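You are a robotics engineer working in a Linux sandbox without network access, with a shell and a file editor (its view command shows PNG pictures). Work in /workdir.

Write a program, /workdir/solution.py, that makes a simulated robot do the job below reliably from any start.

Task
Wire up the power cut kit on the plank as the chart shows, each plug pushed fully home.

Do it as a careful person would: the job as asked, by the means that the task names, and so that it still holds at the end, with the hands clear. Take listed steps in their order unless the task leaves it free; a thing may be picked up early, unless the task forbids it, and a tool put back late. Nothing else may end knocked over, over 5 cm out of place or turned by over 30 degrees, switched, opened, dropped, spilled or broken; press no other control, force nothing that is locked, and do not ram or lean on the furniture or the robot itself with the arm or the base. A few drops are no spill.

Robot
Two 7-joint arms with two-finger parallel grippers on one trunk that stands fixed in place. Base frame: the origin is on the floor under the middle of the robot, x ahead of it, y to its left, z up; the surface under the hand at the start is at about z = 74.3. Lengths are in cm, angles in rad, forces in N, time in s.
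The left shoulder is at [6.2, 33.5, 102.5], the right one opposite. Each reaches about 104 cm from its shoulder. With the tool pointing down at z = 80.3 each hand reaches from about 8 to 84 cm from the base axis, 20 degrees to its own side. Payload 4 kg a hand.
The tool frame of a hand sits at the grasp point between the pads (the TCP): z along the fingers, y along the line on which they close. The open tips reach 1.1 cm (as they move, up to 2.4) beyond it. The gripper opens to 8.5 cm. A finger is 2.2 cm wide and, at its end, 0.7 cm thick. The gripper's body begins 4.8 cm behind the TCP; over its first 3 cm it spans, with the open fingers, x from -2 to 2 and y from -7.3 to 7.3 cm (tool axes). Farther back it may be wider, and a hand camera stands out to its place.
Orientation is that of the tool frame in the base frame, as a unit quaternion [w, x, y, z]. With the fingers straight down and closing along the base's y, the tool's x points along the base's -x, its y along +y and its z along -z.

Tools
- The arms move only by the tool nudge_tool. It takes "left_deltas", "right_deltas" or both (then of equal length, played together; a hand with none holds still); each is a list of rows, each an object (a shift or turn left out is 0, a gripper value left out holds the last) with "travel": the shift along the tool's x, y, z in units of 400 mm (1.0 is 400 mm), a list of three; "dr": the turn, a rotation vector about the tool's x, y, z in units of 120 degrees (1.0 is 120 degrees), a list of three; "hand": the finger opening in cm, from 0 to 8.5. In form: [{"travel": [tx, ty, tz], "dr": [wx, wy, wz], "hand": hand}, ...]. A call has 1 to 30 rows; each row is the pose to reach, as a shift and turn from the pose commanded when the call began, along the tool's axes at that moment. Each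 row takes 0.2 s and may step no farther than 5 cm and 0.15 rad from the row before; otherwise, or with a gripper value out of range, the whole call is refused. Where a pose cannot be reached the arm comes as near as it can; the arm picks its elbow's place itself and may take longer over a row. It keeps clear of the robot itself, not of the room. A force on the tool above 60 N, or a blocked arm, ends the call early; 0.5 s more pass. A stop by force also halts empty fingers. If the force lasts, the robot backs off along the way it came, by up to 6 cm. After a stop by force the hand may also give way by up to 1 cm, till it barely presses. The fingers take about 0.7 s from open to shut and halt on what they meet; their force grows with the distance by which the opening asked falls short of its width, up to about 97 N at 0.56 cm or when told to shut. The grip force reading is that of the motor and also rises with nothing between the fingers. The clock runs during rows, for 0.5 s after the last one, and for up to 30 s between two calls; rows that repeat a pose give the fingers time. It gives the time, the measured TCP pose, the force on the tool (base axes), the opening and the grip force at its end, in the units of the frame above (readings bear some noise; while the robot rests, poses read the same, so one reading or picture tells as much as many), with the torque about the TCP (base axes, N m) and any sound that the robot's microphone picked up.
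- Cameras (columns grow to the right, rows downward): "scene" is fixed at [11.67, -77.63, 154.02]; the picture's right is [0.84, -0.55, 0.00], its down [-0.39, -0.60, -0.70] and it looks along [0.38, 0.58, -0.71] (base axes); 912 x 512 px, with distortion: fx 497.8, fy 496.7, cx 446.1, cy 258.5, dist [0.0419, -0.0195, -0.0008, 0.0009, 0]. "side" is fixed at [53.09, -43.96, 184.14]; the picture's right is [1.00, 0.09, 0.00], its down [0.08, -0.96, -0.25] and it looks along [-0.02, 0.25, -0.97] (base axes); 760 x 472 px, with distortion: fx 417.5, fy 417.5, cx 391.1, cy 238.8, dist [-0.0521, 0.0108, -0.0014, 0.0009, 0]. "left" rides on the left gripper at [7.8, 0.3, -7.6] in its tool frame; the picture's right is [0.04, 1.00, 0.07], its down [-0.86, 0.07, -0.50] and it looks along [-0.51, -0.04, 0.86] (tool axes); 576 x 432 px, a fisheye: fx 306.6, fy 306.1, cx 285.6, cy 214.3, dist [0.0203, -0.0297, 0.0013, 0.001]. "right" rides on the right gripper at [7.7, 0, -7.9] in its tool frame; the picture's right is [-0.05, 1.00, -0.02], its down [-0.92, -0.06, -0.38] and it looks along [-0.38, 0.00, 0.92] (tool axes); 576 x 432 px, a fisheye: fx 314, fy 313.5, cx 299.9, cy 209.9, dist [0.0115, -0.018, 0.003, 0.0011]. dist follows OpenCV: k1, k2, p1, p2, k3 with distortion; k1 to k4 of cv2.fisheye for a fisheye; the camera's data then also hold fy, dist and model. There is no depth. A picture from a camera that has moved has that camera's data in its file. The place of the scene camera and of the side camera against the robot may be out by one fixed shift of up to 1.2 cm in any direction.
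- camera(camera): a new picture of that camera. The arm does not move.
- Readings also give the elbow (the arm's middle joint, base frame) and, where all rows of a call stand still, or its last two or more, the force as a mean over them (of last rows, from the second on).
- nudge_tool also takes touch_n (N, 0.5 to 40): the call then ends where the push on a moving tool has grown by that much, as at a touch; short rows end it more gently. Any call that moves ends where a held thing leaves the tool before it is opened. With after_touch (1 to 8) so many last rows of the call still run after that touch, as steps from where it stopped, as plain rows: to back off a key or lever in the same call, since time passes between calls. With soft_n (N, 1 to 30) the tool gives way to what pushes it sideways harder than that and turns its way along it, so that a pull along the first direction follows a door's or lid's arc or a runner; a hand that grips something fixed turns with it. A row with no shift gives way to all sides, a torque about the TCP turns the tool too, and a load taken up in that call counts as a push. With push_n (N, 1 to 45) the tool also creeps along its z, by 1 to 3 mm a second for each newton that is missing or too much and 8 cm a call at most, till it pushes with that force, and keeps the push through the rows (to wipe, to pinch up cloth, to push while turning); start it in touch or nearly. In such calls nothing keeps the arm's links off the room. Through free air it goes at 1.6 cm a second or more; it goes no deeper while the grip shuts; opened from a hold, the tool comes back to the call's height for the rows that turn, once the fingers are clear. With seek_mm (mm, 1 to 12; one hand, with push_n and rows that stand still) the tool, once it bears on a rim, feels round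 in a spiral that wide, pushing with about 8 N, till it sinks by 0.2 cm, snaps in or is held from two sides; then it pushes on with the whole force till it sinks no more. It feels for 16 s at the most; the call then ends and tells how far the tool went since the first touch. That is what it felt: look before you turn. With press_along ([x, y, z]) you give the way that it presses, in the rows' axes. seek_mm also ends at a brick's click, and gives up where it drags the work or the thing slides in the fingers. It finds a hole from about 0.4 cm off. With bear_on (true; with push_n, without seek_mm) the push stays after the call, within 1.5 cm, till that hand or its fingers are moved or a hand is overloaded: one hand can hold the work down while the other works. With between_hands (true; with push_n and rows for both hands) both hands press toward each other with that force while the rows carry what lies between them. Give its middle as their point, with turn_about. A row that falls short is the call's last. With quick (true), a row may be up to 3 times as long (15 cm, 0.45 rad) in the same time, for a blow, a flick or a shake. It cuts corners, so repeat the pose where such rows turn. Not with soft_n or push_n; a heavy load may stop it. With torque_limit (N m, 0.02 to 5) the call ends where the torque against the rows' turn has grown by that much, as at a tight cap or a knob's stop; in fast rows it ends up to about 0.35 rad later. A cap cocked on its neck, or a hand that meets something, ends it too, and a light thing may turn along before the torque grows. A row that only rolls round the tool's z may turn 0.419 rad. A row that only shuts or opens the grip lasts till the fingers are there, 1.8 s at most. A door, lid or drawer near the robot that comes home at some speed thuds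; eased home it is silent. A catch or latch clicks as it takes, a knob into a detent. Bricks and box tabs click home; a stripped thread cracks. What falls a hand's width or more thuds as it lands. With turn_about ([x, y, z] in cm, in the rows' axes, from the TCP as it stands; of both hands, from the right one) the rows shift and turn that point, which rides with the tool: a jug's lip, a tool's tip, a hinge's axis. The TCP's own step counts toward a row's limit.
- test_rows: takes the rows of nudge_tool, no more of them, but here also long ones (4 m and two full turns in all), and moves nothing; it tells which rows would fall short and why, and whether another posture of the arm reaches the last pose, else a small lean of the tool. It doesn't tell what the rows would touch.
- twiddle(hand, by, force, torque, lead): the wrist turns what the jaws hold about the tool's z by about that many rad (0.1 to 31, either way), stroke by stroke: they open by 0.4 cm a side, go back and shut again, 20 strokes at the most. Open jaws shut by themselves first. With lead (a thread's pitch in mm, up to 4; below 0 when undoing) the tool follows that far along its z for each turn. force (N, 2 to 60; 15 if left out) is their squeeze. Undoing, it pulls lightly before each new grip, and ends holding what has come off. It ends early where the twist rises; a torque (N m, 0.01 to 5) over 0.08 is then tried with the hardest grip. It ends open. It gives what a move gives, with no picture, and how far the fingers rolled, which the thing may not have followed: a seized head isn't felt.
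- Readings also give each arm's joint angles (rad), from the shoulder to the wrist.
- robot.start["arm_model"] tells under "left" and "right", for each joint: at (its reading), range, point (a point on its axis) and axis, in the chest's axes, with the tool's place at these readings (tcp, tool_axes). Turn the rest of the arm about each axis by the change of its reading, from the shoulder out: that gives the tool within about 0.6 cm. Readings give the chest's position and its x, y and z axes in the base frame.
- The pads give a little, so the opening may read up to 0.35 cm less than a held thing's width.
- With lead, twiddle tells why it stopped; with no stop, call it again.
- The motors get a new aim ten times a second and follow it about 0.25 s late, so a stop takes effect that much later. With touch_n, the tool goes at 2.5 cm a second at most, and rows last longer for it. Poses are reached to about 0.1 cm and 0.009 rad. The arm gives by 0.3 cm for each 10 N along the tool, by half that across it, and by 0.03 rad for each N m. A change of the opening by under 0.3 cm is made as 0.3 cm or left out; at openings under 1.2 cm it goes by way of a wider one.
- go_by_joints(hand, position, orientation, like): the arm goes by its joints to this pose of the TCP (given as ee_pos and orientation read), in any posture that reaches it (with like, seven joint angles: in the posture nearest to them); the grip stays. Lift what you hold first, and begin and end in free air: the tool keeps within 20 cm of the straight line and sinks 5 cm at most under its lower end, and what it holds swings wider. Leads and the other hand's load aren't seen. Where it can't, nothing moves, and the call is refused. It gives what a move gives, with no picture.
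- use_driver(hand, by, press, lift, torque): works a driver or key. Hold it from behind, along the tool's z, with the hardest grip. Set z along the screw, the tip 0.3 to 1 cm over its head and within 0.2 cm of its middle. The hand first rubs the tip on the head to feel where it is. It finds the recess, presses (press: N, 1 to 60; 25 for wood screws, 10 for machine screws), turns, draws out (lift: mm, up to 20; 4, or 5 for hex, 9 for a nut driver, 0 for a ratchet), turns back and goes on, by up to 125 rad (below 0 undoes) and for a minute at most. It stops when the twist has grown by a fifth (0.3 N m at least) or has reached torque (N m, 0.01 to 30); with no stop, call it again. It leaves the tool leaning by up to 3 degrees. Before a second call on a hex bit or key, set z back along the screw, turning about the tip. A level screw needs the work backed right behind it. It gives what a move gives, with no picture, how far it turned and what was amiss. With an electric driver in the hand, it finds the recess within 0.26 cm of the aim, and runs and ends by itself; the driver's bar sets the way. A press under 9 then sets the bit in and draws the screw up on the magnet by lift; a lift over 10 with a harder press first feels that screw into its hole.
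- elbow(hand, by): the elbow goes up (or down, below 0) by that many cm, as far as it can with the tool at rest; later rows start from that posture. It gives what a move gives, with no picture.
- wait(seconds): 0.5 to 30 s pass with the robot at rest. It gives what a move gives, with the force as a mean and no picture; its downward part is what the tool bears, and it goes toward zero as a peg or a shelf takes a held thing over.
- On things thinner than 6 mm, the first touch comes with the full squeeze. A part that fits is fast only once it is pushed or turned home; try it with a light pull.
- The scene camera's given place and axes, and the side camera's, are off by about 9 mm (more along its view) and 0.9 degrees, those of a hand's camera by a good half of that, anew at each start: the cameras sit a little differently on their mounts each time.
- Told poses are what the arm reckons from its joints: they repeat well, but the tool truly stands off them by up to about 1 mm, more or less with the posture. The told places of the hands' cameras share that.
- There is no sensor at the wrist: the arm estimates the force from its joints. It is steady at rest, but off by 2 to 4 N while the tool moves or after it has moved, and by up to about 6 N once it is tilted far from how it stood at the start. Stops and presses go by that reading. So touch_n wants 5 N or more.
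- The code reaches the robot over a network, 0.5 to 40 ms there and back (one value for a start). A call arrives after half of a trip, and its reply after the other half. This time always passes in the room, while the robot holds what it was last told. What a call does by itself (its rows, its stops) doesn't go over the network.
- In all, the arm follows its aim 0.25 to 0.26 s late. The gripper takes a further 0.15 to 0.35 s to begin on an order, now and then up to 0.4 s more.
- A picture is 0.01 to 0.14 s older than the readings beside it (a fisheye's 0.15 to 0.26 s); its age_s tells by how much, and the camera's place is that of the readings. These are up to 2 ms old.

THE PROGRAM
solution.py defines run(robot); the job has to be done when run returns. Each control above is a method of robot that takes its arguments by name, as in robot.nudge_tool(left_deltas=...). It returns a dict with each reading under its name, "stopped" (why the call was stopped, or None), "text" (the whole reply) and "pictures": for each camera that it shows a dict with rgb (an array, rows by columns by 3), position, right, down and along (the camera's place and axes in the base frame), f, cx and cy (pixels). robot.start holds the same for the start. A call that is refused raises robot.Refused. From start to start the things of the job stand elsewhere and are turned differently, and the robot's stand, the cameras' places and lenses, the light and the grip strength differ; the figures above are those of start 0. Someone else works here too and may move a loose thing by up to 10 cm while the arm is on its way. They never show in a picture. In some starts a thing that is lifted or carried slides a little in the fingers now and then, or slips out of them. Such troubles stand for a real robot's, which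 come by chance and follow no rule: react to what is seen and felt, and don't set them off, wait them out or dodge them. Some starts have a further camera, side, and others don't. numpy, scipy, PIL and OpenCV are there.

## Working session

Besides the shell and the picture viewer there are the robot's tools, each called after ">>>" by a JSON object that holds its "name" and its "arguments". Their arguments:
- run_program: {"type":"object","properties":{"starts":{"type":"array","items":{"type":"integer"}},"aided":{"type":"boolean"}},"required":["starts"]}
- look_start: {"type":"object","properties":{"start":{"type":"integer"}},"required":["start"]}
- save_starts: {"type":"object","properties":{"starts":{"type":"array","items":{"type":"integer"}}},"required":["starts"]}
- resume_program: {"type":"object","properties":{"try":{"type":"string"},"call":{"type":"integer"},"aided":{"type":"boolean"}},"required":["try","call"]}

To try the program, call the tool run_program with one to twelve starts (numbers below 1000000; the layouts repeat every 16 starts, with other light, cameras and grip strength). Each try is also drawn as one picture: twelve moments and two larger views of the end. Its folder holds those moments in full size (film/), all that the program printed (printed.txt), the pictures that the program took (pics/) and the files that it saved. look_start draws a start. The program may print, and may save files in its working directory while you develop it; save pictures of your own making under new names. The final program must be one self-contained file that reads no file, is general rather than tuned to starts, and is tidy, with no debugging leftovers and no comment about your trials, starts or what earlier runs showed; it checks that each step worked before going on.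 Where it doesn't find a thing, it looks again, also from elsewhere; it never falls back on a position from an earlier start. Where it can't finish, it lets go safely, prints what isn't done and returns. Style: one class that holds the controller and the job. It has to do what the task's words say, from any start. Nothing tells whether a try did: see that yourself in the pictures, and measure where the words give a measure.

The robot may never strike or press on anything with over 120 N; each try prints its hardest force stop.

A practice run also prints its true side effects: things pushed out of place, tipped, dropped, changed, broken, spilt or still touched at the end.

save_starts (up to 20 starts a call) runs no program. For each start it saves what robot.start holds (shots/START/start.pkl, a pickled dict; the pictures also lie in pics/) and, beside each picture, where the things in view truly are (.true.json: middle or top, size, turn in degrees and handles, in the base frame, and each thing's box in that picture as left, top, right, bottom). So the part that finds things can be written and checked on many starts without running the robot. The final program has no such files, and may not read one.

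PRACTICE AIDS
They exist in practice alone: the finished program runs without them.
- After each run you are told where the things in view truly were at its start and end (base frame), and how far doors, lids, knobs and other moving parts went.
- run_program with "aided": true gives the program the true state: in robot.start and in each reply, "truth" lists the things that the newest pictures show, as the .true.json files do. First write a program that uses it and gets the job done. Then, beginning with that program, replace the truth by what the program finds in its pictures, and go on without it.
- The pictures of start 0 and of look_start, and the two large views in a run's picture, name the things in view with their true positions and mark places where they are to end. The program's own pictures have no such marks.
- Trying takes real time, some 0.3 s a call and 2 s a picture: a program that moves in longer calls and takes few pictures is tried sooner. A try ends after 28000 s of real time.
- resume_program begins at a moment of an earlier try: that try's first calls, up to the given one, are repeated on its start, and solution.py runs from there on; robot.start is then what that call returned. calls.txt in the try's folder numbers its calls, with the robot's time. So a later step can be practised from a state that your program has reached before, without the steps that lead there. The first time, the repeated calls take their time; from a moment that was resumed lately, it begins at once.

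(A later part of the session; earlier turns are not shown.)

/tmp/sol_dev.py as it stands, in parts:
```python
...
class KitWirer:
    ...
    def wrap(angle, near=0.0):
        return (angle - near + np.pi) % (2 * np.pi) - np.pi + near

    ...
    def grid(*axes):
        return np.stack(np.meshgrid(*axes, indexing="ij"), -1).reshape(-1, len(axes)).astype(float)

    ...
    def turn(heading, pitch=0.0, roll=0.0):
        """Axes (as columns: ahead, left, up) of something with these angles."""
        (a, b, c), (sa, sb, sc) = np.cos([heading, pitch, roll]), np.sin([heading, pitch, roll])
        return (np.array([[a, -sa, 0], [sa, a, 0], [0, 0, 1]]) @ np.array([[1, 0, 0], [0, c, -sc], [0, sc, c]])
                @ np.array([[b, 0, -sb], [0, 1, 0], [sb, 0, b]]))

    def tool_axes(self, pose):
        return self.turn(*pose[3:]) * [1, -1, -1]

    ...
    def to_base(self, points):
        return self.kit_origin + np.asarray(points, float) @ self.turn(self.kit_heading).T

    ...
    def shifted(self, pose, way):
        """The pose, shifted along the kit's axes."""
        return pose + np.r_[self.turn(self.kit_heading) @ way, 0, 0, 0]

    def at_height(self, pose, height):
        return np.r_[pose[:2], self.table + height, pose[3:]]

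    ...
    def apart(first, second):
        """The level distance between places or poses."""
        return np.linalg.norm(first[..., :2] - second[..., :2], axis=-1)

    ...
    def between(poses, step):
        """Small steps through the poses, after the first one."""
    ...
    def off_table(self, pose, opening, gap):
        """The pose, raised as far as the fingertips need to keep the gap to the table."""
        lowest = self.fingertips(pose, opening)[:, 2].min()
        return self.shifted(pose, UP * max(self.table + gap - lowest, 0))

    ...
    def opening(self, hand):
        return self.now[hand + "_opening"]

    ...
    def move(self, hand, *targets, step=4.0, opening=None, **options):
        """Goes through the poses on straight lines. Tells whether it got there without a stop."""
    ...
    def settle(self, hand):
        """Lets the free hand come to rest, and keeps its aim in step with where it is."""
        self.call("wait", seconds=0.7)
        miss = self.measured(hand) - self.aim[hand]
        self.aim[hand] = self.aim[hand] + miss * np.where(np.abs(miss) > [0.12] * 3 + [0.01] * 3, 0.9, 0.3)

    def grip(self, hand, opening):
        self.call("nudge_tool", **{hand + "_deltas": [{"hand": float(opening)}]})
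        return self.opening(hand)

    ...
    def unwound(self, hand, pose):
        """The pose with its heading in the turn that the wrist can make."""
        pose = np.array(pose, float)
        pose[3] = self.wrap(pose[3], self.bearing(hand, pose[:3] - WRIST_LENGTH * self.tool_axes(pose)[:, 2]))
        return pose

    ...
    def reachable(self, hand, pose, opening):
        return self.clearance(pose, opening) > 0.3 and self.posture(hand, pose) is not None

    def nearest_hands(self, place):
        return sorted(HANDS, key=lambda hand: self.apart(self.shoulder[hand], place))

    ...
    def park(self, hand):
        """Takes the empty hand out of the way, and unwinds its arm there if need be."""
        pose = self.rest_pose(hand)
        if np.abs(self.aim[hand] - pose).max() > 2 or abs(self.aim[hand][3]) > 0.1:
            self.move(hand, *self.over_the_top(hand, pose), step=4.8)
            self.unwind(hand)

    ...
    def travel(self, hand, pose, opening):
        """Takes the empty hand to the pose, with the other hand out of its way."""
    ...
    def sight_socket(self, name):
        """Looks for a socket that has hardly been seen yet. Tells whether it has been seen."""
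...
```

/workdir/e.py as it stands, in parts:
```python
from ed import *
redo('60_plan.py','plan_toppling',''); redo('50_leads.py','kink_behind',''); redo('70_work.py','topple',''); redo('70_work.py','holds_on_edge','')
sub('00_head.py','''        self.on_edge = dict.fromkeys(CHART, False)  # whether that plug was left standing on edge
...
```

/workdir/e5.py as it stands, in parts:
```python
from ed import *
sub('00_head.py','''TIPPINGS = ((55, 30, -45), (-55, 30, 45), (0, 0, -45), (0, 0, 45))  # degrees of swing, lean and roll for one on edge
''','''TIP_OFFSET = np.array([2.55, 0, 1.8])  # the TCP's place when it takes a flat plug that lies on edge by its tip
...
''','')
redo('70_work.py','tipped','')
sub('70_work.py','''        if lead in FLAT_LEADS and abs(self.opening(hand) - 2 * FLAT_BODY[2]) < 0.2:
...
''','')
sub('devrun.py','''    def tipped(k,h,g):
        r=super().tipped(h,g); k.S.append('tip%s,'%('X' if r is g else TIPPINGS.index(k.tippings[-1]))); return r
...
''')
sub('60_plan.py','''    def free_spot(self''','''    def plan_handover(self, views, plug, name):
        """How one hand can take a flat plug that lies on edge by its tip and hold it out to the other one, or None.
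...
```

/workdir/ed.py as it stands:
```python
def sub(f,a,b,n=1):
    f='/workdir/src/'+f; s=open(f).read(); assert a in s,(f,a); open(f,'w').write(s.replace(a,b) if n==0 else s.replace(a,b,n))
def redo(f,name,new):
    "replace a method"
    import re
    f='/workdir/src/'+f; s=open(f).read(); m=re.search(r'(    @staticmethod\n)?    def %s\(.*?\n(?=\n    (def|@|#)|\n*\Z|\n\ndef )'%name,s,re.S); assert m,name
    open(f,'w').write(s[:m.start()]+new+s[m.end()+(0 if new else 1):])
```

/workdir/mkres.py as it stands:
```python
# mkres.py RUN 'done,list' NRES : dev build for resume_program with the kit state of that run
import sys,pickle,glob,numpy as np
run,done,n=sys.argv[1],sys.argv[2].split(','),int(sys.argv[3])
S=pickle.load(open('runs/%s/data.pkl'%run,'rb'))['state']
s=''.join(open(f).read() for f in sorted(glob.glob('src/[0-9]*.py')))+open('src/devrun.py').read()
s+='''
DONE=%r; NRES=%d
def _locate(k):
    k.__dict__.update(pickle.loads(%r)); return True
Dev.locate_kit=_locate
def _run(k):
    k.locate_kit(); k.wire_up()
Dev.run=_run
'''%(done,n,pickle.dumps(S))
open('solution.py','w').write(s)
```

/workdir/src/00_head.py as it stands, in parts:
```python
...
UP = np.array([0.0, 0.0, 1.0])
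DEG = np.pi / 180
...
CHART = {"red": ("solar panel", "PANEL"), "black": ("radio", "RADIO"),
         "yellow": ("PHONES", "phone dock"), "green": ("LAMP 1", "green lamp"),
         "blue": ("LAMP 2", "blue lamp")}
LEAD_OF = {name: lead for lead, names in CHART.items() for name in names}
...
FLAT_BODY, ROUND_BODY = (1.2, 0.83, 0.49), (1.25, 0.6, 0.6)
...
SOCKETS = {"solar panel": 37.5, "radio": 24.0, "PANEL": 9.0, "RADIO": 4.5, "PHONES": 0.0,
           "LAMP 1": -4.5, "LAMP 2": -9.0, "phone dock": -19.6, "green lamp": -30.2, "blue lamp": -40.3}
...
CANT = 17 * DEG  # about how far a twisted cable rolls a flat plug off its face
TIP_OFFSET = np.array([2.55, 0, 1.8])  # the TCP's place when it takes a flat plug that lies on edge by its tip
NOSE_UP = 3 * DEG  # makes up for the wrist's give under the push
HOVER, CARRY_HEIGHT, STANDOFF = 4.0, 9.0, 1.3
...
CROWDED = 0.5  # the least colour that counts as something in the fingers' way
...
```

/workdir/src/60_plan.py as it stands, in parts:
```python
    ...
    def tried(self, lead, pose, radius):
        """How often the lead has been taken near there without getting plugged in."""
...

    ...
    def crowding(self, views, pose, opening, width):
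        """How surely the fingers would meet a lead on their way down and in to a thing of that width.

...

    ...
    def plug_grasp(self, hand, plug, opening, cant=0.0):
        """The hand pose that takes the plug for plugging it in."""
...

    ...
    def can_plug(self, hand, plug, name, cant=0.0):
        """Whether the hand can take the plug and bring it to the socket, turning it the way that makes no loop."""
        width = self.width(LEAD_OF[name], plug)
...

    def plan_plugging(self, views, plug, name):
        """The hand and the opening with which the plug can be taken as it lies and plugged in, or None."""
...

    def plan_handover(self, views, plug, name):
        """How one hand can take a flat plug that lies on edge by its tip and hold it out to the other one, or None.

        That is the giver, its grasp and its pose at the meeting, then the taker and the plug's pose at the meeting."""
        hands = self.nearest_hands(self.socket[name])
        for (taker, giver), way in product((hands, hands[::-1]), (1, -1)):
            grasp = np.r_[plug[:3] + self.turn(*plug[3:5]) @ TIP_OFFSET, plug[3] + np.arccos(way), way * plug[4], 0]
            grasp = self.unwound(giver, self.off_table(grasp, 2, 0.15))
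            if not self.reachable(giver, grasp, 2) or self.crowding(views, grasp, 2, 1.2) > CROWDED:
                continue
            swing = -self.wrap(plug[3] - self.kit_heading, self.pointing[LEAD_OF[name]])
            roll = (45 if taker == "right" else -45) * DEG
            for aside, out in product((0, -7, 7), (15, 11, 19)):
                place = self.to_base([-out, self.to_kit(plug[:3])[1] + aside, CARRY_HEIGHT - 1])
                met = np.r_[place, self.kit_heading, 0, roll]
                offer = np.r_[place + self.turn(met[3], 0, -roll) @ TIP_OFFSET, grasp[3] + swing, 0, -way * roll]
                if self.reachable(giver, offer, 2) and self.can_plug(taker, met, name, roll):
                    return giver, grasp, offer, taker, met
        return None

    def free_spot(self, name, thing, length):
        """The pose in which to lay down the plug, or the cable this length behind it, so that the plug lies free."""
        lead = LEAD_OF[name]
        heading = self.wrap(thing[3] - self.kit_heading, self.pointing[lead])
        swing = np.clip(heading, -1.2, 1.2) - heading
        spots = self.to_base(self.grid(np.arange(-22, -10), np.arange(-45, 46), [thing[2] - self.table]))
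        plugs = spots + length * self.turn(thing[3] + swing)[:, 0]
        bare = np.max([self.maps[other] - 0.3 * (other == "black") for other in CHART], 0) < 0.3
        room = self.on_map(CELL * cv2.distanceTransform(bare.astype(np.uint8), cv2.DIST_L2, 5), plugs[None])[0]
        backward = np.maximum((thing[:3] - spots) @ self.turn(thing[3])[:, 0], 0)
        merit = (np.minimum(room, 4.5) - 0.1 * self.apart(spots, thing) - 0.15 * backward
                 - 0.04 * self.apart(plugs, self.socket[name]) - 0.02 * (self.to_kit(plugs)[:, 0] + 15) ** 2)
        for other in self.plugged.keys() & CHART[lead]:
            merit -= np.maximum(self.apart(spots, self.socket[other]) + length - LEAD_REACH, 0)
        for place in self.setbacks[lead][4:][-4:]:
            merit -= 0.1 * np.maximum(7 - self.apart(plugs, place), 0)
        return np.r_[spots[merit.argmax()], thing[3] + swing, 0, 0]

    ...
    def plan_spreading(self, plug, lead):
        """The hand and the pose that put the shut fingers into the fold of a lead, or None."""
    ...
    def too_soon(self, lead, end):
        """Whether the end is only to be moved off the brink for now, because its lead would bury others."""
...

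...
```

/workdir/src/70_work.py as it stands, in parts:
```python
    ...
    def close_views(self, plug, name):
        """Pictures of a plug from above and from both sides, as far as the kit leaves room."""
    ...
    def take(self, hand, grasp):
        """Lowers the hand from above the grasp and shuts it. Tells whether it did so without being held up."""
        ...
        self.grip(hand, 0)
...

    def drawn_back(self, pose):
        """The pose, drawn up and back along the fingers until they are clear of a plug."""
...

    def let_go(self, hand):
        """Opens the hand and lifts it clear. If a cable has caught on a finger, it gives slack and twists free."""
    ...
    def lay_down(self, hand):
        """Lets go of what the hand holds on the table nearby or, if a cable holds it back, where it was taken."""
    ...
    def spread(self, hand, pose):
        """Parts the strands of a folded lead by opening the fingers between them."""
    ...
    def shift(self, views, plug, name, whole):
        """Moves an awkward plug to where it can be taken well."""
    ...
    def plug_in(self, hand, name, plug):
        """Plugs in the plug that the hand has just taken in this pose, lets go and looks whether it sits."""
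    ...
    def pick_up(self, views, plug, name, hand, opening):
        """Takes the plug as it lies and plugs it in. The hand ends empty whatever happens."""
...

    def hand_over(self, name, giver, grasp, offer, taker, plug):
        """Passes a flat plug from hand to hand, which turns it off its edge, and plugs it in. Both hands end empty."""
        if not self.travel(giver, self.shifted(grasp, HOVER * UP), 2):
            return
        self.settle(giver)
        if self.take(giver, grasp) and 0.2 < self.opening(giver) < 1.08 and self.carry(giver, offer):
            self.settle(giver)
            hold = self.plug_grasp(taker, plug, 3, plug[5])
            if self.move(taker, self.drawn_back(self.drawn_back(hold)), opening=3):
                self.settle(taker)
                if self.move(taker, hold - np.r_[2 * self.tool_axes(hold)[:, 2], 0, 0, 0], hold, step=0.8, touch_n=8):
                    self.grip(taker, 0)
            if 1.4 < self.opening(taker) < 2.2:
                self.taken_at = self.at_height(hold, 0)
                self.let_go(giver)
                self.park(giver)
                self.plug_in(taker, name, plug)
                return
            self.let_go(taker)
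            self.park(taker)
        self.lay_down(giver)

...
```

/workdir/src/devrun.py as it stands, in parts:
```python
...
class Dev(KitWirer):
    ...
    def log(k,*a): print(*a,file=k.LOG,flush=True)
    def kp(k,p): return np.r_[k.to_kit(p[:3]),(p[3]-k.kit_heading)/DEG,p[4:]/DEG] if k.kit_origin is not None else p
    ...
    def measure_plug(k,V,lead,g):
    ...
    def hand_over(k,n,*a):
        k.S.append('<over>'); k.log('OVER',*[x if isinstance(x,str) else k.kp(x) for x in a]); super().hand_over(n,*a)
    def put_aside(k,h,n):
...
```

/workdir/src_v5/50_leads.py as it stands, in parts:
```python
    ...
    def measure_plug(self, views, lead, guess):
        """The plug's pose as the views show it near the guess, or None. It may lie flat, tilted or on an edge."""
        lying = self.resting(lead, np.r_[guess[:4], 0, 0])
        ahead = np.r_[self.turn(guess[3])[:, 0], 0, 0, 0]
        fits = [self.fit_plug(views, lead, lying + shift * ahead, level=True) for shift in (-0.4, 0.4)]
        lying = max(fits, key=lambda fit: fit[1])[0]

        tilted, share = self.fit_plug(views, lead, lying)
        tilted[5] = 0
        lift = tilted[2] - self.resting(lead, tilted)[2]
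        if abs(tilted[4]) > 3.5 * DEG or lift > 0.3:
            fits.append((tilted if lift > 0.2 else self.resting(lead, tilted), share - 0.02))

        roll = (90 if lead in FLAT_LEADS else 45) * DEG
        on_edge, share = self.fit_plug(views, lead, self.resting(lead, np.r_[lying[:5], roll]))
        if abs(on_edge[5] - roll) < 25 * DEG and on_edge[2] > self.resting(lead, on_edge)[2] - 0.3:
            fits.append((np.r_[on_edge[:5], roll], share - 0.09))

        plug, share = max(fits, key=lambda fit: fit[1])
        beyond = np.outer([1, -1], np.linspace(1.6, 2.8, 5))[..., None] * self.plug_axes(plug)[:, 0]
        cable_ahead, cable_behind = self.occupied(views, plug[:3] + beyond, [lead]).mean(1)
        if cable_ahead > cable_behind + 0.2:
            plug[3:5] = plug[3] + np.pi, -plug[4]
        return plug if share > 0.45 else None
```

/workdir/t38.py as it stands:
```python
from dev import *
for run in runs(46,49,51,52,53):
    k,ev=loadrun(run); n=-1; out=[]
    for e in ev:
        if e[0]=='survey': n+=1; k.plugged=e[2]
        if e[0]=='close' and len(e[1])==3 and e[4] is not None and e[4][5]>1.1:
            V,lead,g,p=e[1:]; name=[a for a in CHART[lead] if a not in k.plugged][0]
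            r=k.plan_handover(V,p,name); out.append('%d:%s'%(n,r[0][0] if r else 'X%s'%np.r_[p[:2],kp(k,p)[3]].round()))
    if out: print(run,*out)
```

```bash
cd /workdir; cat > e6.py <<'E'
from ed import *
sub('50_leads.py','abs(on_edge[5] - roll) < 25 * DEG and','abs(on_edge[5] - roll) < roll / 2 and')
redo('60_plan.py','plan_handover','''    def plan_handover(self, views, plug, name):
        """How one hand can take a flat plug that lies on edge by its tip and hold it out to the other one, or None.

        That is the giver, its way from the grasp to the meeting, the taker and the plug's pose at the meeting."""
        lead, hands = LEAD_OF[name], self.nearest_hands(self.socket[name])
        middle = np.mean([SOCKETS[either] for either in CHART[lead]])
        places = self.to_base(self.grid([-12, -16, -20], middle + np.linspace(-10, 10, 5), [CARRY_HEIGHT - 1]))
        swing = -self.wrap(plug[3] - self.kit_heading, self.pointing[lead])
        for (taker, giver), facing in product((hands, hands[::-1]), (1, -1)):
            tip = plug[:3] + self.turn(*plug[3:5]) @ TIP_OFFSET
            grasp = np.r_[tip, plug[3] + np.arccos(facing), facing * plug[4], 0]
            grasp = self.unwound(giver, self.off_table(grasp, TIP_OPENING, 0.15))
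            if not self.reachable(giver, grasp, TIP_OPENING) or self.crowding(views, grasp, TIP_OPENING, 1.2) > CROWDED:
                continue
            roll = (45 if taker == "right" else -45) * DEG
            for place in sorted(places, key=lambda place: self.apart(place, plug)):
                met = np.r_[place, self.kit_heading, 0, roll]
                offer = np.r_[place + self.turn(met[3], 0, -roll) @ TIP_OFFSET, grasp[3] + swing, 0, -facing * roll]
                way = [grasp, self.at_height(grasp, CARRY_HEIGHT), offer]
                if (all(self.reachable(giver, pose, TIP_OPENING) for pose in self.between(way, 3)[::-3])
                        and self.can_plug(taker, met, name, roll)):
                    return giver, way, taker, met
        return None
''')
sub('00_head.py','''TIP_OFFSET = np.array([2.55, 0, 1.8])  # the TCP's place when it takes a flat plug that lies on edge by its tip
''','''ON_EDGE = 60 * DEG  # the roll from which a flat plug counts as lying on edge
TIP_OFFSET, TIP_OPENING = np.array([2.55, 0, 1.8]), 2.0  # the grasp that takes such a plug by its tip
''')
sub('60_plan.py','''        for other in self.plugged.keys() & CHART[lead]:
''','''        if thing[5] > ON_EDGE:  # it may stay so, and then needs both hands
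            merit -= 0.25 * np.maximum(np.abs(spots[:, 1]) - 8, 0)
        for other in self.plugged.keys() & CHART[lead]:
''')
redo('70_work.py','hand_over','''    def take_over(self, hand, plug):
        """Takes hold of the plug that the other hand holds out. Tells whether it did; if not, the hand goes away."""
        grasp = self.plug_grasp(hand, plug, 3, plug[5])
        if self.move(hand, self.drawn_back(self.drawn_back(grasp)), opening=3):
            self.settle(hand)
            if self.move(hand, grasp - np.r_[2 * self.tool_axes(grasp)[:, 2], 0, 0, 0], grasp, step=0.8, touch_n=8):
                if -0.25 < self.grip(hand, 0) - 2 * FLAT_BODY[1] < 0.55:
                    self.taken_at = self.at_height(grasp, 0)
                    return True
        self.let_go(hand)
        self.park(hand)
        return False

    def hand_over(self, name, giver, way, taker, plug):
        """Passes a flat plug from hand to hand, which turns it off its edge, and plugs it in. Both hands end empty."""
        if not self.travel(giver, self.shifted(way[0], HOVER * UP), TIP_OPENING):
            return
        self.settle(giver)
        held = self.take(giver, way[0]) and 0.2 < self.opening(giver) < 2 * FLAT_BODY[2] + 0.1
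        if held and self.move(giver, *way[1:], step=2.5, touch_n=14):
            self.settle(giver)
            if self.take_over(taker, plug):
                self.let_go(giver)
                self.park(giver)
                self.plug_in(taker, name, plug)
                return
        self.lay_down(giver)
''')
redo('70_work.py','work_on','''    def try_plugging(self, views, plug, name):
        """Tries to plug the plug in from where it lies. Tells whether there was a way to try."""
        if plug[5] > ON_EDGE and (plan := self.plan_handover(views, plug, name)):
            self.hand_over(name, *plan)
        elif plug[5] < ON_EDGE and (plan := self.plan_plugging(views, plug, name)):
            self.pick_up(views, plug, name, *plan)
        else:
            return False
        return True

    def work_on(self, match, end, name):
        """Plugs the loose end in, or else moves it to where that can be done."""
        lead = LEAD_OF[name]
        views = self.close_views(end, name) if self.sight_socket(name) else []
        plug = self.measure_plug(views, lead, end) if views and match > 0.6 else None
        ready = plug is not None and abs(plug[4]) < 60 * DEG and not self.tried(lead, plug, 0.5)
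        self.left_at.pop(lead, None)
        if ready and not self.too_soon(lead, end) and self.try_plugging(views, plug, name):
            if name not in self.plugged:
                self.setbacks[lead].append(plug)
        elif plan := self.plan_spreading(end, lead):
            self.spread(*plan)
        else:
            self.shift(views, end if plug is None else plug, name, plug is not None)
''')
sub('devrun.py',"k.log('OVER',*[x if isinstance(x,str) else k.kp(x) for x in a])","k.log('OVER',a[0],k.kp(a[1][0]),k.kp(a[1][2]),a[2],k.kp(a[3]))")
E
python3 e6.py; sed -i 's/runs(46,49,51,52,53)/runs(46,49,51,52,53,55)/' t38.py; time timeout 570 python3 t38.py
```

```text
046_start116 14:r
046_start135 13:X[ 59.  -4. -10.] 16:l 42:l 48:X[ 57.  48. 126.] 54:l 57:X[  50.   17. -181.]
046_start54 6:X[ 48.  19. 159.] 7:X[50. 25. 87.] 8:X[ 49.  21. 101.] 9:X[ 49.  19. 110.] 11:X[51. 24. 73.] 12:X[50. 22. 86.] 13:X[ 49.  20. 104.] 14:X[ 50.  19. 112.] 15:X[ 51.  17. 112.] 16:X[ 52.  16. 116.] 17:X[ 54.  14. 125.] 18:X[ 55.  13. 128.] 29:X[51. 19. 85.] 30:X[52. 17. 94.] 31:X[ 53.  16. 106.] 32:X[ 54.  15. 117.] 33:X[52. 22. 54.] 35:X[58. 28. 42.] 38:X[58. 28. 34.] 39:X[56. 28. 29.] 40:r 41:X[58. 28. 29.]
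049_start0 0:l 1:X[55.  3. 81.] 2:l 3:l
051_start54 0:X[ 48.  19. 156.]
052_start125 10:r 11:r
053_start134 7:r 8:r 9:r 10:r 11:r 12:r 13:r 14:r 15:X[ 55.  19. -43.] 24:r 25:r 32:r 33:X[ 54.   5. -41.] 35:X[54. -1. 36.]
055_start54 0:X[ 48.  19. 157.] 1:X[ 59.  18. 158.]
real	0m53.413s
user	0m52.315s
sys	0m1.245s
```

```bash
cd /workdir; cat > e7.py <<'E'
from ed import *
sub('60_plan.py','''                way = [grasp, self.at_height(grasp, CARRY_HEIGHT), offer]
''','''                way = [grasp, lifted, np.r_[lifted[:3], offer[3], 0, 0], offer]
''')
sub('60_plan.py','''            roll = (45 if taker == "right" else -45) * DEG
''','''            lifted, roll = self.shifted(grasp, HOVER * UP), (45 if taker == "right" else -45) * DEG
''')
sub('devrun.py',"k.kp(a[1][2])","k.kp(a[1][-1])")
E
python3 e7.py;  time timeout 570 python3 t38.py; python3 mkres.py 046_start54 'blue lamp,phone dock,PHONES,solar panel,PANEL,RADIO,LAMP 1,LAMP 2,green lamp' 5
```

```text
046_start116 14:r
046_start135 13:X[ 59.  -4. -10.] 16:l 42:l 48:X[ 57.  48. 126.] 54:l 57:X[  50.   17. -181.]
046_start54 6:r 7:X[50. 25. 87.] 8:r 9:r 11:X[51. 24. 73.] 12:X[50. 22. 86.] 13:r 14:r 15:r 16:r 17:r 18:r 29:r 30:r 31:r 32:r 33:X[52. 22. 54.] 35:X[58. 28. 42.] 38:X[58. 28. 34.] 39:X[56. 28. 29.] 40:X[54. 27. 38.] 41:X[58. 28. 29.]
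049_start0 0:l 1:X[55.  3. 81.] 2:l 3:l
051_start54 0:r
052_start125 10:r 11:r
053_start134 7:r 8:r 9:r 10:r 11:r 12:r 13:r 14:r 15:X[ 55.  19. -43.] 24:r 25:r 32:r 33:X[ 54.   5. -41.] 35:X[54. -1. 36.]
055_start54 0:r 1:X[ 59.  18. 158.]
real	0m43.081s
user	0m41.512s
sys	0m1.326s
```

>>> {"name": "resume_program", "arguments": {"try": "046_start54", "call": 371}}

```text
start 54: the program ran to its end; ended at 993 s after 135 calls; force stops 0; side effects: none; picture: runs/056_start54/film.png
truly, at the start (base frame, cm): red lead middle [52.4, 38.5, 75.1]; red plug middle [54.7, 25.4, 75.4], turned -154.0 degrees; red plug middle [55.1, 29.7, 75.4], turned -127.0 degrees; black lead middle [46.8, 37.3, 75.2]; black plug middle [44.7, 27.9, 75.2], turned -171.0 degrees; black plug middle [48.9, 27.0, 75.2], turned 176.0 degrees; yellow lead middle [48.2, 12.3, 75.0]; yellow plug middle [53.9, 19.9, 75.2], turned -9.0 degrees; yellow plug middle [58.2, 14.6, 75.2], turned -72.0 degrees; green lead middle [54.7, -21.1, 75.1]; green plug middle [57.7, -32.6, 75.4], turned -169.0 degrees; green plug middle [56.0, -31.9, 75.4], turned -176.0 degrees; blue lead middle [63.8, -15.0, 75.0]; blue plug middle [53.9, -5.6, 75.4], turned 28.0 degrees; blue plug middle [64.8, -2.0, 75.4], turned 60.0 degrees
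truly, at the end (base frame, cm): red lead middle [60.1, 31.9, 76.7]; red plug middle [68.1, 17.7, 79.5], turned -89.0 degrees; red plug middle [67.6, 46.0, 79.5], turned 158.0 degrees; black lead middle [62.9, 23.5, 78.1]; black plug middle [68.1, 13.2, 79.5], turned -91.0 degrees; black plug middle [67.8, 32.6, 79.5], turned -89.0 degrees; yellow lead middle [60.0, -1.2, 77.9]; yellow plug middle [68.2, 8.6, 79.6], turned -89.0 degrees; yellow plug middle [68.6, -10.9, 79.5], turned -90.0 degrees; green lead middle [54.7, -21.1, 75.1]; green plug middle [57.7, -32.6, 75.4], turned -169.0 degrees; green plug middle [56.0, -31.9, 75.4], turned -176.0 degrees; blue lead middle [61.6, -4.4, 75.0]; blue plug middle [48.4, -1.6, 75.4], turned 65.0 degrees; blue plug middle [55.0, 0.0, 75.4], turned 161.0 degrees; wiring chart middle [97.3, 11.8, 93.9], turned -91.0 degrees
 radio:(reach) radio:(edge) radio:<over>0. 342
```

```bash
cd /workdir; sed -E 's/ +/ /g; s/stopped in row [0-9]+ \([a-z]+ hand\): //; s/nudge //' runs/056_start54/log.txt | grep -A18 OVER | cut -c1-200; grep -E "FIT|=====|SHIFT|SEAT" runs/056_start54/log.txt; for r in 053_start126 053_start130; do echo $r; cat runs/$r/printed.txt; grep -n "blocked" runs/$r/log.txt | cut -c1-220; done
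```

```text
OVER right [-16.91 8.12 2.64 116.26 -1.14 0. ] [-13.45 2.98 9.27 0. 0. 45. ] left [-16. 4.25 8. 0. 0. -45. ]
 l [-33.04 39.49 33.99 -0.78 0.34 -0.23] [ 0.4 0.3 -1. ] 8.51 901.0 J [-0.4 0. 0. 1.7 -0. 1.4 0.5]
 r [-16.85 8.07 6.66 116.43 -1.14 0.11] [ 2. -0.2 -1.2] 1.99 905.5 J [ 0.6 1.3 -1. 0.7 0.9 1.5 0.9]
 r [-16.94 8.04 4.09 116.43 -1.14 0.11] [-0.2 -1.3 0.3] 1.99 908.2 J [ 0.6 1.3 -0.9 0.7 0.9 1.4 0.9]
 r [-16.89 8.05 2.57 116.43 -1.2 0.21] [-0.3 -1.6 1.6] 1.99 909.7 J [ 0.6 1.3 -0.9 0.7 0.9 1.4 0.9]
 r [-16.9 8.05 2.57 116.44 -1.16 -0.3 ] [-0.4 -1. 0.8] 0.45 911.0 J [ 0.6 1.3 -0.9 0.8 0.9 1.4 0.9]
TAKE -0.07 0.45
 r [-13.49 2.96 9.31 -0.03 -0.01 45.03] [-0.3 -0.8 -0.3] 0.45 918.8 J [-0.1 1.2 -1.1 1.4 0.6 0.5 -0.7]
 l [-21.31 10.69 16.31 0.14 29.93 -45.03] [1.5 1.1 2. ] 3.0 922.9 J [-0.3 0.5 -0.2 2.4 -1.9 0.7 1.8]
 l [-17.29 5.62 9.41 0.09 29.98 -45.18] [0.3 3.1 2.8] 2.97 928.4 J [-0.1 0.7 -0.1 2.3 -2.3 0.8 2. ]
 l [-17.33 5.66 9.5 -0.06 30.04 -45.15] [-1. 1.3 2.7] 1.68 929.7 J [-0.1 0.7 -0.1 2.3 -2.3 0.8 2. ]
 r [-13.45 3. 9.26 -0.03 -0.02 44.92] [ 0.8 -2.3 0.3] 1.6 930.6 J [-0.1 1.2 -1.1 1.4 0.6 0.5 -0.7]
 r [-13.49 0.13 13.13 0.03 0.13 44.92] [ 0.9 -0.8 -1.1] 1.6 933.1 J [-0.2 1.2 -1.2 1.5 0.5 0.6 -0.8]
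 r [-13.44 0.07 16.03 0.03 0.13 44.92] [-0.6 -2.2 0.3] 3.0 934.8 J [-0.2 1.1 -1.2 1.4 0.5 0.6 -0.8]
 r [-34.39 -55.6 33.95 -0.89 0.11 0.23] [1.7 0. 0.5] 3.0 938.3 J [-1.5 0.6 -1.8 1.6 0.6 1.6 -0.2]
 go_by r [-34.29 -55.58 34.03 -1.12 -0.12 0.23] [ 2.4 1.1 -0.2] 3.0 943.5 J [-0.6 0.1 -0.1 1.7 0. 1.4 0.4]
 l [-4.92 24.01 6.65 0.02 32.99 -0.15] [ 1.4 0. -0.6] 1.68 957.5 J [ 0.2 0.7 0.2 2. -2.2 0.2 2.1]
 elbow l [-4.88 24.06 6.67 0.02 32.99 -0.15] [1.2 2.8 1.5] 1.68 960.0 J [ 0.7 0.9 1. 2. -1.8 0.7 1.5]
 l [-3.81 24.01 6.73 0.02 33.1 -0.15] [ 0.6 -0.5 0. ] 1.68 962.5 J [ 0.6 0.9 1. 2. -1.8 0.7 1.5]
===== 0 radio 1.19 [-20.85  10.85   0.49 150.     0.     0.  ]
FIT 3 [-20.86  10.9    0.49 155.17  -0.     0.  ] true None
SHIFT ('left', array([-20.86,  10.9 ,   2.5 , -24.83,   0.  ,   0.  ]), np.float64(2.5600439244139457), array([ -20.  ,   17.  ,    2.8 , -111.25,    0.  ,    0.  ]))
===== 1 radio 1.06 [-20.25  17.     0.49  97.5    0.     0.  ]
FIT 3 [-20.13  16.91   0.83  93.57  -0.08  90.  ] true None
SHIFT ('left', array([-20.13,  16.91,   2.5 ,  93.57,   0.  ,   0.  ]), np.float64(1.8800000000000001), array([-16.  ,   5.  ,   2.8 ,  68.75,   0.  ,   0.  ]))
===== 2 radio 1.23 [-15.75   6.05   0.49 112.5    0.     0.  ]
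FIT 3 [-15.77   5.8    0.89 116.26  -1.14  90.  ] true None
SEAT radio 0.15 None
053_start126
 solar:(kit) bluel:(kit) bluel:0. LAMP2:(kit) LAMP2:0. phone:0. PHONE:0[blk]1[blk]2[blk]3FAIL,aside1.68, PHONE:0. solar:0. PANEL:0. radio:(kit) radio:0. RADIO:0. LAMP1:(spread) LAMP1:(reach) LAMP1:(crowd) LAMP1:01[blk]2[blk]3FAIL,aside1.21,carryX( the force on ), green:(spread) LAMP1:take0.3/1.2,0. again green:(-)take-0.0/0.1,carryX(the force on t), again green:noplan, again green:(-) green:(kit)take0.3/0.0, green:0.AGAIN0.12,01[blk]2AGAIN0.00,012 2720
236:   nudge r [-2.97 -0.07  6.77  0.28 27.54 -0.49] [ 0.5 -0.3  0.4] 1.68 709.1 27 stopped in row 16 (right hand): the arm was blocked; the commanded pose is now the measure   J [ 1.2  1.2  1.1  1.3 -1.   0.8 -0.1]
239:   nudge r [-1.86  0.02  6.21 -0.04 22.36 -0.92] [-1.9 -0.6  0.9] 1.68 713.7 36 stopped in row 16 (right hand): the arm was blocked (hand on something outside); the comma   J [ 1.1  1.2  1.1  1.1 -0.9  1.  -0.2]
242:   nudge r [-2.07  0.31  4.98  0.05 29.68 -0.47] [-1.3 -0.1  2.7] 1.68 717.6 44 stopped in row 12 (right hand): the arm was blocked (hand on something outside); the comma   J [ 1.2  1.2  1.1  1.3 -1.   0.8 -0.1]
567:   nudge l [-2.03 -4.77  7.6  -0.67 22.37 -0.56] [-6.9  2.2  2.2] 1.21 1536.0 36 stopped in row 16 (left hand): the arm was blocked; the commanded pose is now the measured   J [ 1.   1.1  1.   1.4 -0.9  0.8  0.1]
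571:   nudge l [-2.16 -5.3   6.67 -0.62 25.07  0.22] [-5.6  1.4  2. ] 1.21 1540.9 44 stopped in row 13 (left hand): the arm was blocked; the commanded pose is now the measured   J [ 1.1  1.1  1.   1.4 -1.   0.7  0.1]
828:   nudge l [-1.74 -4.52  7.   -0.24 20.51 -0.15] [-1.4  0.1  4.9] 1.24 2209.4 36 stopped in row 16 (left hand): the arm was blocked (hand on something outside); the comman   J [ 1.   1.1  1.   1.3 -0.9  0.9  0. ]
053_start130
 RADIO:(brink) green:(brink) solar:0. PANEL:0. radio:(reach) radio:0. RADIO:(crowd)take0.3/0.6, RADIO:0[blk]1[blk]2[blk]3FAIL,aside1.68, RADIO:0. bluel:take0.4/1.2,aside1.20, phone:0. PHONE:0. LAMP1:(crowd) LAMP1:0. green:0. bluel:0. LAMP2:0. 2155
253:   nudge l [-2.03  4.54  7.39  0.01 27.04 -0.02] [-1.9  2.1  2.5] 1.68 786.4 27 stopped in row 16 (left hand): the arm was blocked (hand on something outside); the comman   J [ 1.1  1.3  1.1  1.  -1.   0.9  0. ]
257:   nudge l [-1.78  4.34  7.11 -0.03 19.63  0.71] [ 2.4  0.6 -0.5] 1.68 791.3 36 stopped in row 15 (left hand): the arm was blocked (hand on something outside); the comman   J [ 1.   1.3  1.1  0.7 -1.   1.1 -0.1]
260:   nudge l [-2.1   4.32  6.69 -0.02 29.86  0.22] [-4.2  1.8  4.5] 1.68 795.0 44 stopped in row 11 (left hand): the arm was blocked (hand on something outside); the comman   J [ 1.1  1.3  1.1  1.1 -1.1  0.8  0.1]
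```

```bash
cd /workdir; f(){ sed -n "$2p" runs/$1/log.txt | sed -E 's/ +/ /g; s/stopped in row [0-9]+ \([a-z]+ hand\): //; s/nudge //; s/; the comm.* J/ J/' | cut -c1-190; echo; }; f 053_start126 228,250; f 053_start126 556,574; f 053_start126 815,860;  f 053_start130 245,262
```

```text
 r [-19.53 -4.67 2.72 138.8 30.07 -0.05] [-2.9 1.5 0.5] 1.68 682.5 J [ 0.1 1.2 -0.8 1.2 0.2 1.1 1.8]
TAKE 0.0 1.68
 r [-4.93 0.06 6.84 -0.02 32.88 0.1 ] [0.8 0.9 1.9] 1.68 695.9 J [ 1.2 1. 0.8 1.4 -0.5 0.5 -0.4]
 elbow r [-4.97 -0.02 6.83 -0.02 32.88 0.1 ] [ 0.6 -0.1 0.8] 1.68 697.9 J [ 1.3 1.2 1.2 1.4 -1.1 0.7 -0. ]
 r [-3.81 -0. 6.8 -0.02 32.88 0.1 ] [-0.1 -0.3 0.9] 1.68 700.4 J [ 1.3 1.2 1.2 1.4 -1.1 0.7 -0. ]
 r [-3.33 0.07 6.86 0.21 31.57 -0.31] [-16.6 -3.6 -0.8] 1.68 704.1 18 J [ 1.3 1.2 1.2 1.3 -1.1 0.7 -0.1]
ROCK 18 [ 0.23 0.08 -0.07]
 r [-3.35 -0.04 6.89 0.42 32.66 -0.03] [-2.9 1. 0.1] 1.68 704.9 J [ 1.3 1.2 1.2 1.4 -1.1 0.7 -0. ]
 r [-2.97 -0.07 6.77 0.28 27.54 -0.49] [ 0.5 -0.3 0.4] 1.68 709.1 27 the arm was blocked J [ 1.2 1.2 1.1 1.3 -1. 0.8 -0.1]
ROCK 27 [ 0.43 -0.07 -0.41]
 r [-3.08 0.06 6.5 -0.17 32.88 0.02] [ 0.3 -1.1 0.9] 1.68 709.8 J [ 1.3 1.2 1.2 1.4 -1.1 0.7 -0.1]
 r [-1.86 0.02 6.21 -0.04 22.36 -0.92] [-1.9 -0.6 0.9] 1.68 713.7 36 the arm was blocked (hand on something outside) J [ 1.1 1.2 1.1 1.1 -0.9 1. -0.2]
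ROCK 36 [ 1.31 -0.02 -1.27]
 r [-2.26 -0.01 5.54 0.15 33.25 0.28] [ 0.3 -0.5 1.8] 1.68 714.7 J [ 1.3 1.2 1.1 1.3 -1.1 0.7 -0.1]
 r [-2.07 0.31 4.98 0.05 29.68 -0.47] [-1.3 -0.1 2.7] 1.68 717.6 44 the arm was blocked (hand on something outside) J [ 1.2 1.2 1.1 1.3 -1. 0.8 -0.1]
ROCK 44 [ 1.42 0.3 -2.07]
 r [-2.48 0.35 4.94 0.05 29.68 -0.47] [ 0.9 -0.1 2.4] 1.68 718.7 J [ 1.2 1.2 1.1 1.3 -1. 0.8 -0.1]
 r [-2.99 0.3 4.92 0.05 29.68 -0.47] [ 1. -0.3 2.4] 1.68 719.8 J [ 1.2 1.2 1.1 1.3 -1. 0.8 -0.1]
 r [-3.49 0.24 4.91 0.05 29.68 -0.47] [0.9 0.1 2.4] 1.68 720.9 J [ 1.2 1.2 1.1 1.3 -1. 0.7 -0.1]
 r [-3.96 0.3 4.87 0.05 29.68 -0.47] [1.4 0.5 1.7] 1.68 722.0 J [ 1.3 1.2 1.1 1.3 -1. 0.7 -0.1]
 r [-4.54 0.33 4.81 0.02 29.68 -0.58] [1.5 0.2 2. ] 1.68 723.1 J [ 1.3 1.2 1.1 1.3 -1. 0.7 -0.1]
 r [-10.63 -2.02 3.93 0.06 30.28 0.47] [ 1.8 -0.3 12.9] 1.68 732.6 J [ 1.4 1.1 1.1 1.6 -1.1 0.6 0.1]
 r [-10.62 -2.05 3.94 0.06 30.28 0.47] [ 0.4 -0.3 1.5] 2.64 734.8 J [ 1.4 1.1 1.1 1.6 -1.1 0.6 0.1]

 l [-4.91 -4.48 6.62 0.09 33.14 0.06] [-1.5 0.9 2.4] 1.24 1516.3 J [ 1. 0.9 0.5 1.6 -0.1 0.3 -0.6]
 elbow l [-4.9 -4.53 6.65 0.08 32.99 0.06] [-1.1 0.6 1.7] 1.24 1519.4 J [ 1.2 1.1 1.1 1.7 -1.2 0.5 0.2]
 l [-3.82 -4.52 6.61 0.08 32.99 0.06] [0.1 0.1 0.8] 1.24 1521.9 J [ 1.2 1.1 1.1 1.6 -1.2 0.5 0.2]
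 l [-2.28 -4.67 7.45 -0.31 31.47 -0.04] [-22.9 1.8 7.1] 1.21 1525.6 18 J [ 1.2 1.1 1.1 1.5 -1.1 0.6 0.2]
ROCK 18 [ 1.26 -0.14 0.7 ]
 l [-2.4 -4.53 7.46 -0.26 32.77 -0.31] [-3.9 -0.5 1.7] 1.21 1526.3 J [ 1.2 1.1 1. 1.6 -1.1 0.5 0.2]
 l [-2.09 -4.61 7.65 -0.34 29.32 -0.13] [-28.6 4.7 5.5] 1.24 1530.0 27 J [ 1.1 1.1 1.1 1.5 -1.1 0.7 0.1]
ROCK 27 [ 1.37 -0.08 0.77]
 l [-2.19 -4.6 7.56 -0.67 31.43 -0.06] [-18.1 -2.9 -2.3] 1.21 1530.7 J [ 1.1 1.1 1. 1.5 -1.1 0.6 0.2]
 l [-2.31 -4.57 7.55 -0.34 32.41 -0.16] [-7.1 -2.7 0.2] 1.21 1531.4 J [ 1.2 1.1 1. 1.6 -1.1 0.5 0.2]
 l [-2.4 -4.56 7.5 0.02 32.77 -0.16] [-4.9 -0.4 1.5] 1.21 1532.2 J [ 1.2 1.1 1. 1.6 -1.1 0.5 0.2]
 l [-2.03 -4.77 7.6 -0.67 22.37 -0.56] [-6.9 2.2 2.2] 1.21 1536.0 36 the arm was blocked J [ 1. 1.1 1. 1.4 -0.9 0.8 0.1]
ROCK 36 [ 1.15 -0.28 0.31]
 l [-2.14 -4.71 7.53 -0.69 22.59 -0.67] [-2.4 0.3 1.7] 1.21 1536.7 J [ 1.1 1.1 1.1 1.4 -1. 0.8 0.1]
 l [-2.48 -4.72 6.89 0.22 33.14 0.5 ] [ 0.5 -0.8 1. ] 1.21 1537.8 J [ 1.2 1.1 1. 1.6 -1.1 0.5 0.1]
 l [-2.16 -5.3 6.67 -0.62 25.07 0.22] [-5.6 1.4 2. ] 1.21 1540.9 44 the arm was blocked J [ 1.1 1.1 1. 1.4 -1. 0.7 0.1]
ROCK 44 [ 1.14 -0.77 -0.46]
 l [-2.21 -5.24 6.58 -0.62 25.18 0.22] [-2.3 0.5 2. ] 1.21 1541.6 J [ 1.1 1.1 1.1 1.4 -1. 0.8 0.1]
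 l [-2.55 -5.09 6.45 -0.48 25.19 0.31] [-1. 0.8 2.1] 1.21 1542.7 J [ 1.1 1.1 1.1 1.4 -1. 0.8 0.1]

 l [-2.68 -4.5 6.83 0.11 30.02 0.22] [-1.8 -1.3 2.2] 2.84 2188.1 J [ 0.8 0.9 0.4 1.5 0. 0.4 -0.7]
 l [-2.7 -4.51 6.86 0.11 30.02 0.22] [-2. -1.1 2.1] 1.24 2190.8 J [ 0.8 0.9 0.4 1.5 0. 0.4 -0.7]
 l [-2.81 -4.51 6.71 0.09 32.77 0.06] [-0.2 0.1 3.6] 1.24 2191.5 J [ 0.9 0.9 0.5 1.6 0. 0.3 -0.7]
 l [-2.6 -4.54 6.83 -0.08 31.44 0.37] [-18.1 1.1 1.7] 1.24 2195.2 18 J [ 0.9 0.9 0.4 1.5 0. 0.3 -0.7]
ROCK 18 [0.98 0.01 0.02]
 l [-2.64 -4.52 6.78 -0.31 32.52 -0.05] [-6.2 -1.8 2.2] 1.24 2195.9 J [ 0.9 0.9 0.5 1.6 0. 0.3 -0.7]
 l [-2.66 -4.53 6.76 -0.17 32.77 0.02] [-4.3 -1.3 2.3] 1.24 2196.7 J [ 0.9 0.9 0.5 1.6 0. 0.3 -0.7]
 elbow l [-2.64 -4.51 6.77 -0.31 32.77 -0.06] [-3.3 -1.2 2.9] 1.24 2199.8 J [ 1.2 1.1 1. 1.6 -1.1 0.5 0.2]
 l [-2.21 -4.54 6.85 -0.11 29.19 0.29] [-25.7 2.3 4.1] 1.24 2203.5 27 J [ 1.1 1.1 1. 1.5 -1. 0.6 0.1]
ROCK 27 [ 1.29 0.01 -0.1 ]
 l [-2.28 -4.52 6.79 -0.28 30.85 0.08] [-19.7 -1.9 -1.4] 1.24 2204.2 J [ 1.1 1.1 1. 1.5 -1. 0.6 0.1]
 l [-2.36 -4.51 6.73 -0.23 32.3 -0.19] [-6.9 -2.4 1.9] 1.24 2204.9 J [ 1.1 1.1 1. 1.6 -1.1 0.5 0.2]
 l [-2.38 -4.5 6.71 -0.23 32.77 -0.2 ] [-2.7 -3.1 1.7] 1.24 2205.6 J [ 1.1 1. 1. 1.6 -1.1 0.5 0.2]
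 l [-1.74 -4.52 7. -0.24 20.51 -0.15] [-1.4 0.1 4.9] 1.24 2209.4 36 the arm was blocked (hand on something outside) J [ 1. 1.1 1. 1.3 -0.9 0.9 0. ]
ROCK 36 [ 1.38 0.01 -0.46]
 l [-1.73 -4.5 7.03 -0.24 20.51 -0.15] [0. 0.4 3.9] 2.28 2210.5 J [ 1. 1.1 1. 1.3 -1. 0.9 0. ]
 l [-3.09 -4.47 11.73 -0.24 20.62 -0.15] [-0.9 1.1 2.8] 2.28 2213.0 J [ 1.1 1. 1.1 1.4 -0.9 0.9 0. ]
 l [-3.13 -4.51 16.01 -0.26 20.62 -0.27] [-1.3 0. 2. ] 2.99 2215.2 J [ 1.1 1. 1.1 1.3 -0.9 1. -0. ]
 l [ -8.18 -1.71 13.78 -0.08 11.83 -15.43] [0.1 2.1 1.4] 8.52 2216.6 J [ 0.9 0.8 0.9 1.6 -1. 1. 0.3]
 l [-8.18 -6.73 13.96 -0.1 12.03 15.31] [ 0.2 -0.2 1.4] 8.52 2219.3 J [ 1.1 1.1 1.1 1. -0.6 1.4 -0.3]
 l [-30.82 40.98 34.05 -1.96 0.11 -0.11] [-0.2 2.2 1.6] 8.52 2222.8 J [ 0.9 0.1 1.5 1.7 -0.1 1.4 0.7]
 go_by l [-30.86 40.98 34.04 -1.95 -0.34 -0.12] [1.4 2.2 1.4] 8.52 2227.3 J [-0.3 0.1 0.1 1.7 -0. 1.4 0.5]
 l [-8.21 -6.78 13.99 -0.19 12.03 15.57] [-0.5 1.4 1.3] 8.52 2230.6 J [ 0.6 0.9 -0.2 1. 0.5 1.3 -0.9]
SEAT LAMP 1 0.12 None
 l [-30.97 40.99 34. -1.61 0.23 -0. ] [0.9 0.1 0.3] 8.52 2235.3 J [-0.4 0. 0. 1.7 -0. 1.4 0.5]
 r [ -8.39 -6.16 13.69 -0.09 12.07 -15.2 ] [-0.4 0.9 1.3] 8.52 2238.8 J [ 0.7 0.9 -0.2 1. 0.5 1.3 -0.9]
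 r [ -8.37 -11.03 13.74 -0.07 12.28 15.32] [-2.2 0.3 0.6] 8.52 2241.6 J [ 0.1 0.7 -0.5 1.5 0.3 0.7 -0.6]
SEAT LAMP 2 0.08 None
 r [ -8.4 -16.61 13.5 0.1 12.27 -15.34] [-0.1 0.8 1.5] 8.52 2244.5 J [ 0.5 0.8 -0.2 1.3 0.5 1.1 -0.8]
 r [ -8.44 -21.47 13.71 -0.04 12.28 15.55] [-0.6 -0.3 0.3] 8.52 2247.3 J [-0.1 0.7 -0.5 1.6 0.2 0.7 -0.4]
SEAT phone dock 0.13 None
 r [ -8.49 -27.08 13.44 0.04 11.81 -15.44] [-0.3 0. 1.4] 8.52 2250.3 J [ 0.3 0.7 -0.2 1.5 0.6 1. -0.7]
 r [ -8.44 -31.95 13.7 -0. 11.93 15.3 ] [-1.9 -1.8 0.2] 8.52 2253.1 J [-0.3 0.7 -0.6 1.6 0.1 0.7 -0.2]
SEAT green lamp 0.0 None
 r [ -4.65 -29.93 11.48 0.08 29.91 0.11] [-0.7 -0.4 1.1] 2.75 2256.0 J [ 0.2 0.6 -0. 1.8 0.5 0.2 -0.6]
 r [ -2.59 -30. 6.95 0.11 29.91 0.22] [-1.3 0.6 0.8] 2.75 2258.5 J [ 0.2 0.7 0.1 1.8 0.5 0.1 -0.6]
 r [ -2.6 -30. 6.94 0.11 29.91 0.22] [-1.3 0.4 0.8] 1.24 2261.0 J [ 0.3 0.7 0.1 1.8 0.5 0.1 -0.6]
 elbow r [ -2.58 -29.98 6.96 -0.03 30.02 0.14] [-1.3 0.9 0.7] 1.24 2264.5 J [-0.3 0.9 -0.9 1.8 1.6 0.7 -1.5]
 r [ -2.72 -29.96 6.8 0.08 32.99 0.06] [-2.6 0.8 0.6] 1.24 2265.2 J [-0.3 0.9 -0.9 1.8 1.8 0.7 -1.6]
 r [ -2.52 -29.93 6.89 0.19 31.69 0.05] [-17.4 -2.6 3.2] 1.24 2268.9 18 J [-0.3 0.9 -0.9 1.8 1.7 0.7 -1.5]
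ROCK 18 [1.08 0.07 0.06]
 r [ -2.57 -29.96 6.84 0.37 32.78 0.22] [-2. 2.2 2.5] 1.24 2269.6 J [-0.3 0.9 -0.9 1.8 1.7 0.7 -1.6]
 r [ -2.07 -29.95 6.98 0.16 31.1 -0.05] [-24.8 -0.2 -3.4] 1.24 2273.3 27 J [-0.3 0.9 -0.8 1.8 1.6 0.6 -1.5]
ROCK 27 [1.51 0.04 0.12]
 r [ -2.12 -29.96 6.92 0.23 32.63 0.14] [-5.3 1.7 -0.5] 1.24 2274.1 J [-0.3 0.9 -0.8 1.8 1.7 0.6 -1.6]
 r [ -2.12 -29.96 6.91 0.09 32.77 0.06] [-4.3 1.4 1.2] 1.24 2274.8 J [-0.3 0.9 -0.8 1.8 1.7 0.6 -1.6]

 l [-14.29 13.13 3. -89.97 20.16 0.21] [0.6 1.5 1.1] 1.68 762.0 J [ 0.3 1. -0.2 1.2 -0.2 0.9 1.5]
TAKE 0.02 1.68
 l [-4.93 4.57 6.67 -0.07 33.03 0.03] [4.4 0. 1.2] 1.68 773.0 J [ 1.1 1.1 0.7 1.3 -0.6 0.5 -0.1]
 elbow l [-4.98 4.48 6.68 -0.07 33.03 0.03] [3.9 1.8 0.1] 1.68 775.1 J [ 1.2 1.2 1.1 1.3 -1.2 0.7 0.2]
 l [-3.88 4.55 6.7 -0.07 33.03 0.03] [ 2.7 1.8 -0.2] 1.68 777.6 J [ 1.2 1.2 1.1 1.2 -1.2 0.7 0.2]
 l [-2.47 4.44 6.94 0. 31.67 0.08] [-13.8 7.2 -3.5] 1.68 781.4 18 J [ 1.2 1.3 1.1 1.1 -1.1 0.8 0.1]
ROCK 18 [ 1.15 -0.08 0.16]
 l [-2.53 4.54 6.98 -0.13 33.06 -0.19] [ 2.9 0.9 -1.6] 1.68 782.1 J [ 1.2 1.3 1.1 1.2 -1.2 0.7 0.1]
 l [-2.03 4.54 7.39 0.01 27.04 -0.02] [-1.9 2.1 2.5] 1.68 786.4 27 the arm was blocked (hand on something outside) J [ 1.1 1.3 1.1 1. -1. 0.9 0. ]
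ROCK 27 [1.42 0.02 0.32]
 l [-2.21 4.44 7.14 0.15 27.14 0.08] [ 4.6 0.1 -0.8] 1.68 787.1 J [ 1.1 1.3 1.1 1. -1.1 0.9 0. ]
 l [-2.47 4.39 6.78 0.01 32.8 -0.14] [4.2 0.9 0. ] 1.68 787.8 J [ 1.2 1.3 1.1 1.2 -1.1 0.7 0.1]
 l [-1.78 4.34 7.11 -0.03 19.63 0.71] [ 2.4 0.6 -0.5] 1.68 791.3 36 the arm was blocked (hand on something outside) J [ 1. 1.3 1.1 0.7 -1. 1.1 -0.1]
ROCK 36 [ 1.34 -0.15 -0.38]
 l [-2.18 4.38 6.57 0. 33.11 0.26] [4.9 0.2 2.7] 1.68 792.3 J [ 1.2 1.3 1.1 1.1 -1.2 0.7 0.1]
 l [-2.1 4.32 6.69 -0.02 29.86 0.22] [-4.2 1.8 4.5] 1.68 795.0 44 the arm was blocked (hand on something outside) J [ 1.1 1.3 1.1 1.1 -1.1 0.8 0.1]
ROCK 44 [ 1.46 -0.19 -0.21]
 l [-2.39 4.25 6.69 0.12 29.75 0.29] [ 3.9 1.4 -1. ] 1.68 795.8 J [ 1.1 1.3 1.1 1.1 -1.1 0.8 0.1]
```

```bash
cd /workdir; grep -oh "[A-Za-z0-9]*:[^ ]*\[blk\][^ ]*" runs/0[2-5]*/printed.txt | sed 's/^[^:]*://' | sort | uniq -c | sort -rn | head -30; echo; grep -oh "[:,]0[123]*\(\.\|FAIL\)" runs/0[3-5]*/printed.txt | cut -c2- | sort | uniq -c
```

```text
      4 0[blk].
      4 01[blk]2[blk].
      2 0[blk]1[blk]2[blk]3FAIL,aside1.68,
      2 01[blk].
      1 anew1.89>1.65,01[blk]2[blk]3FAIL,aside1.59,
      1 anew1.88>1.65,01[blk]2[blk]3FAIL,aside1.65,
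      1 01[blk]2[blk]3FAIL,aside1.60,
      1 01[blk]2[blk]3FAIL,aside1.21,carryX(
      1 01[blk]2[blk]3FAIL,aside0.97,carryX(:
      1 01[blk]20.
      1 01.AGAIN0.46,01[blk]2[blk]3
      1 0.AGAIN0.12,01[blk]2AGAIN0.00,012
      1 (-)take0.3/0.3,[pop]GONE,AGAIN0.30,01[blk]2[blk]3

    327 0.
    160 01.
      5 012.
      1 0123FAIL
```

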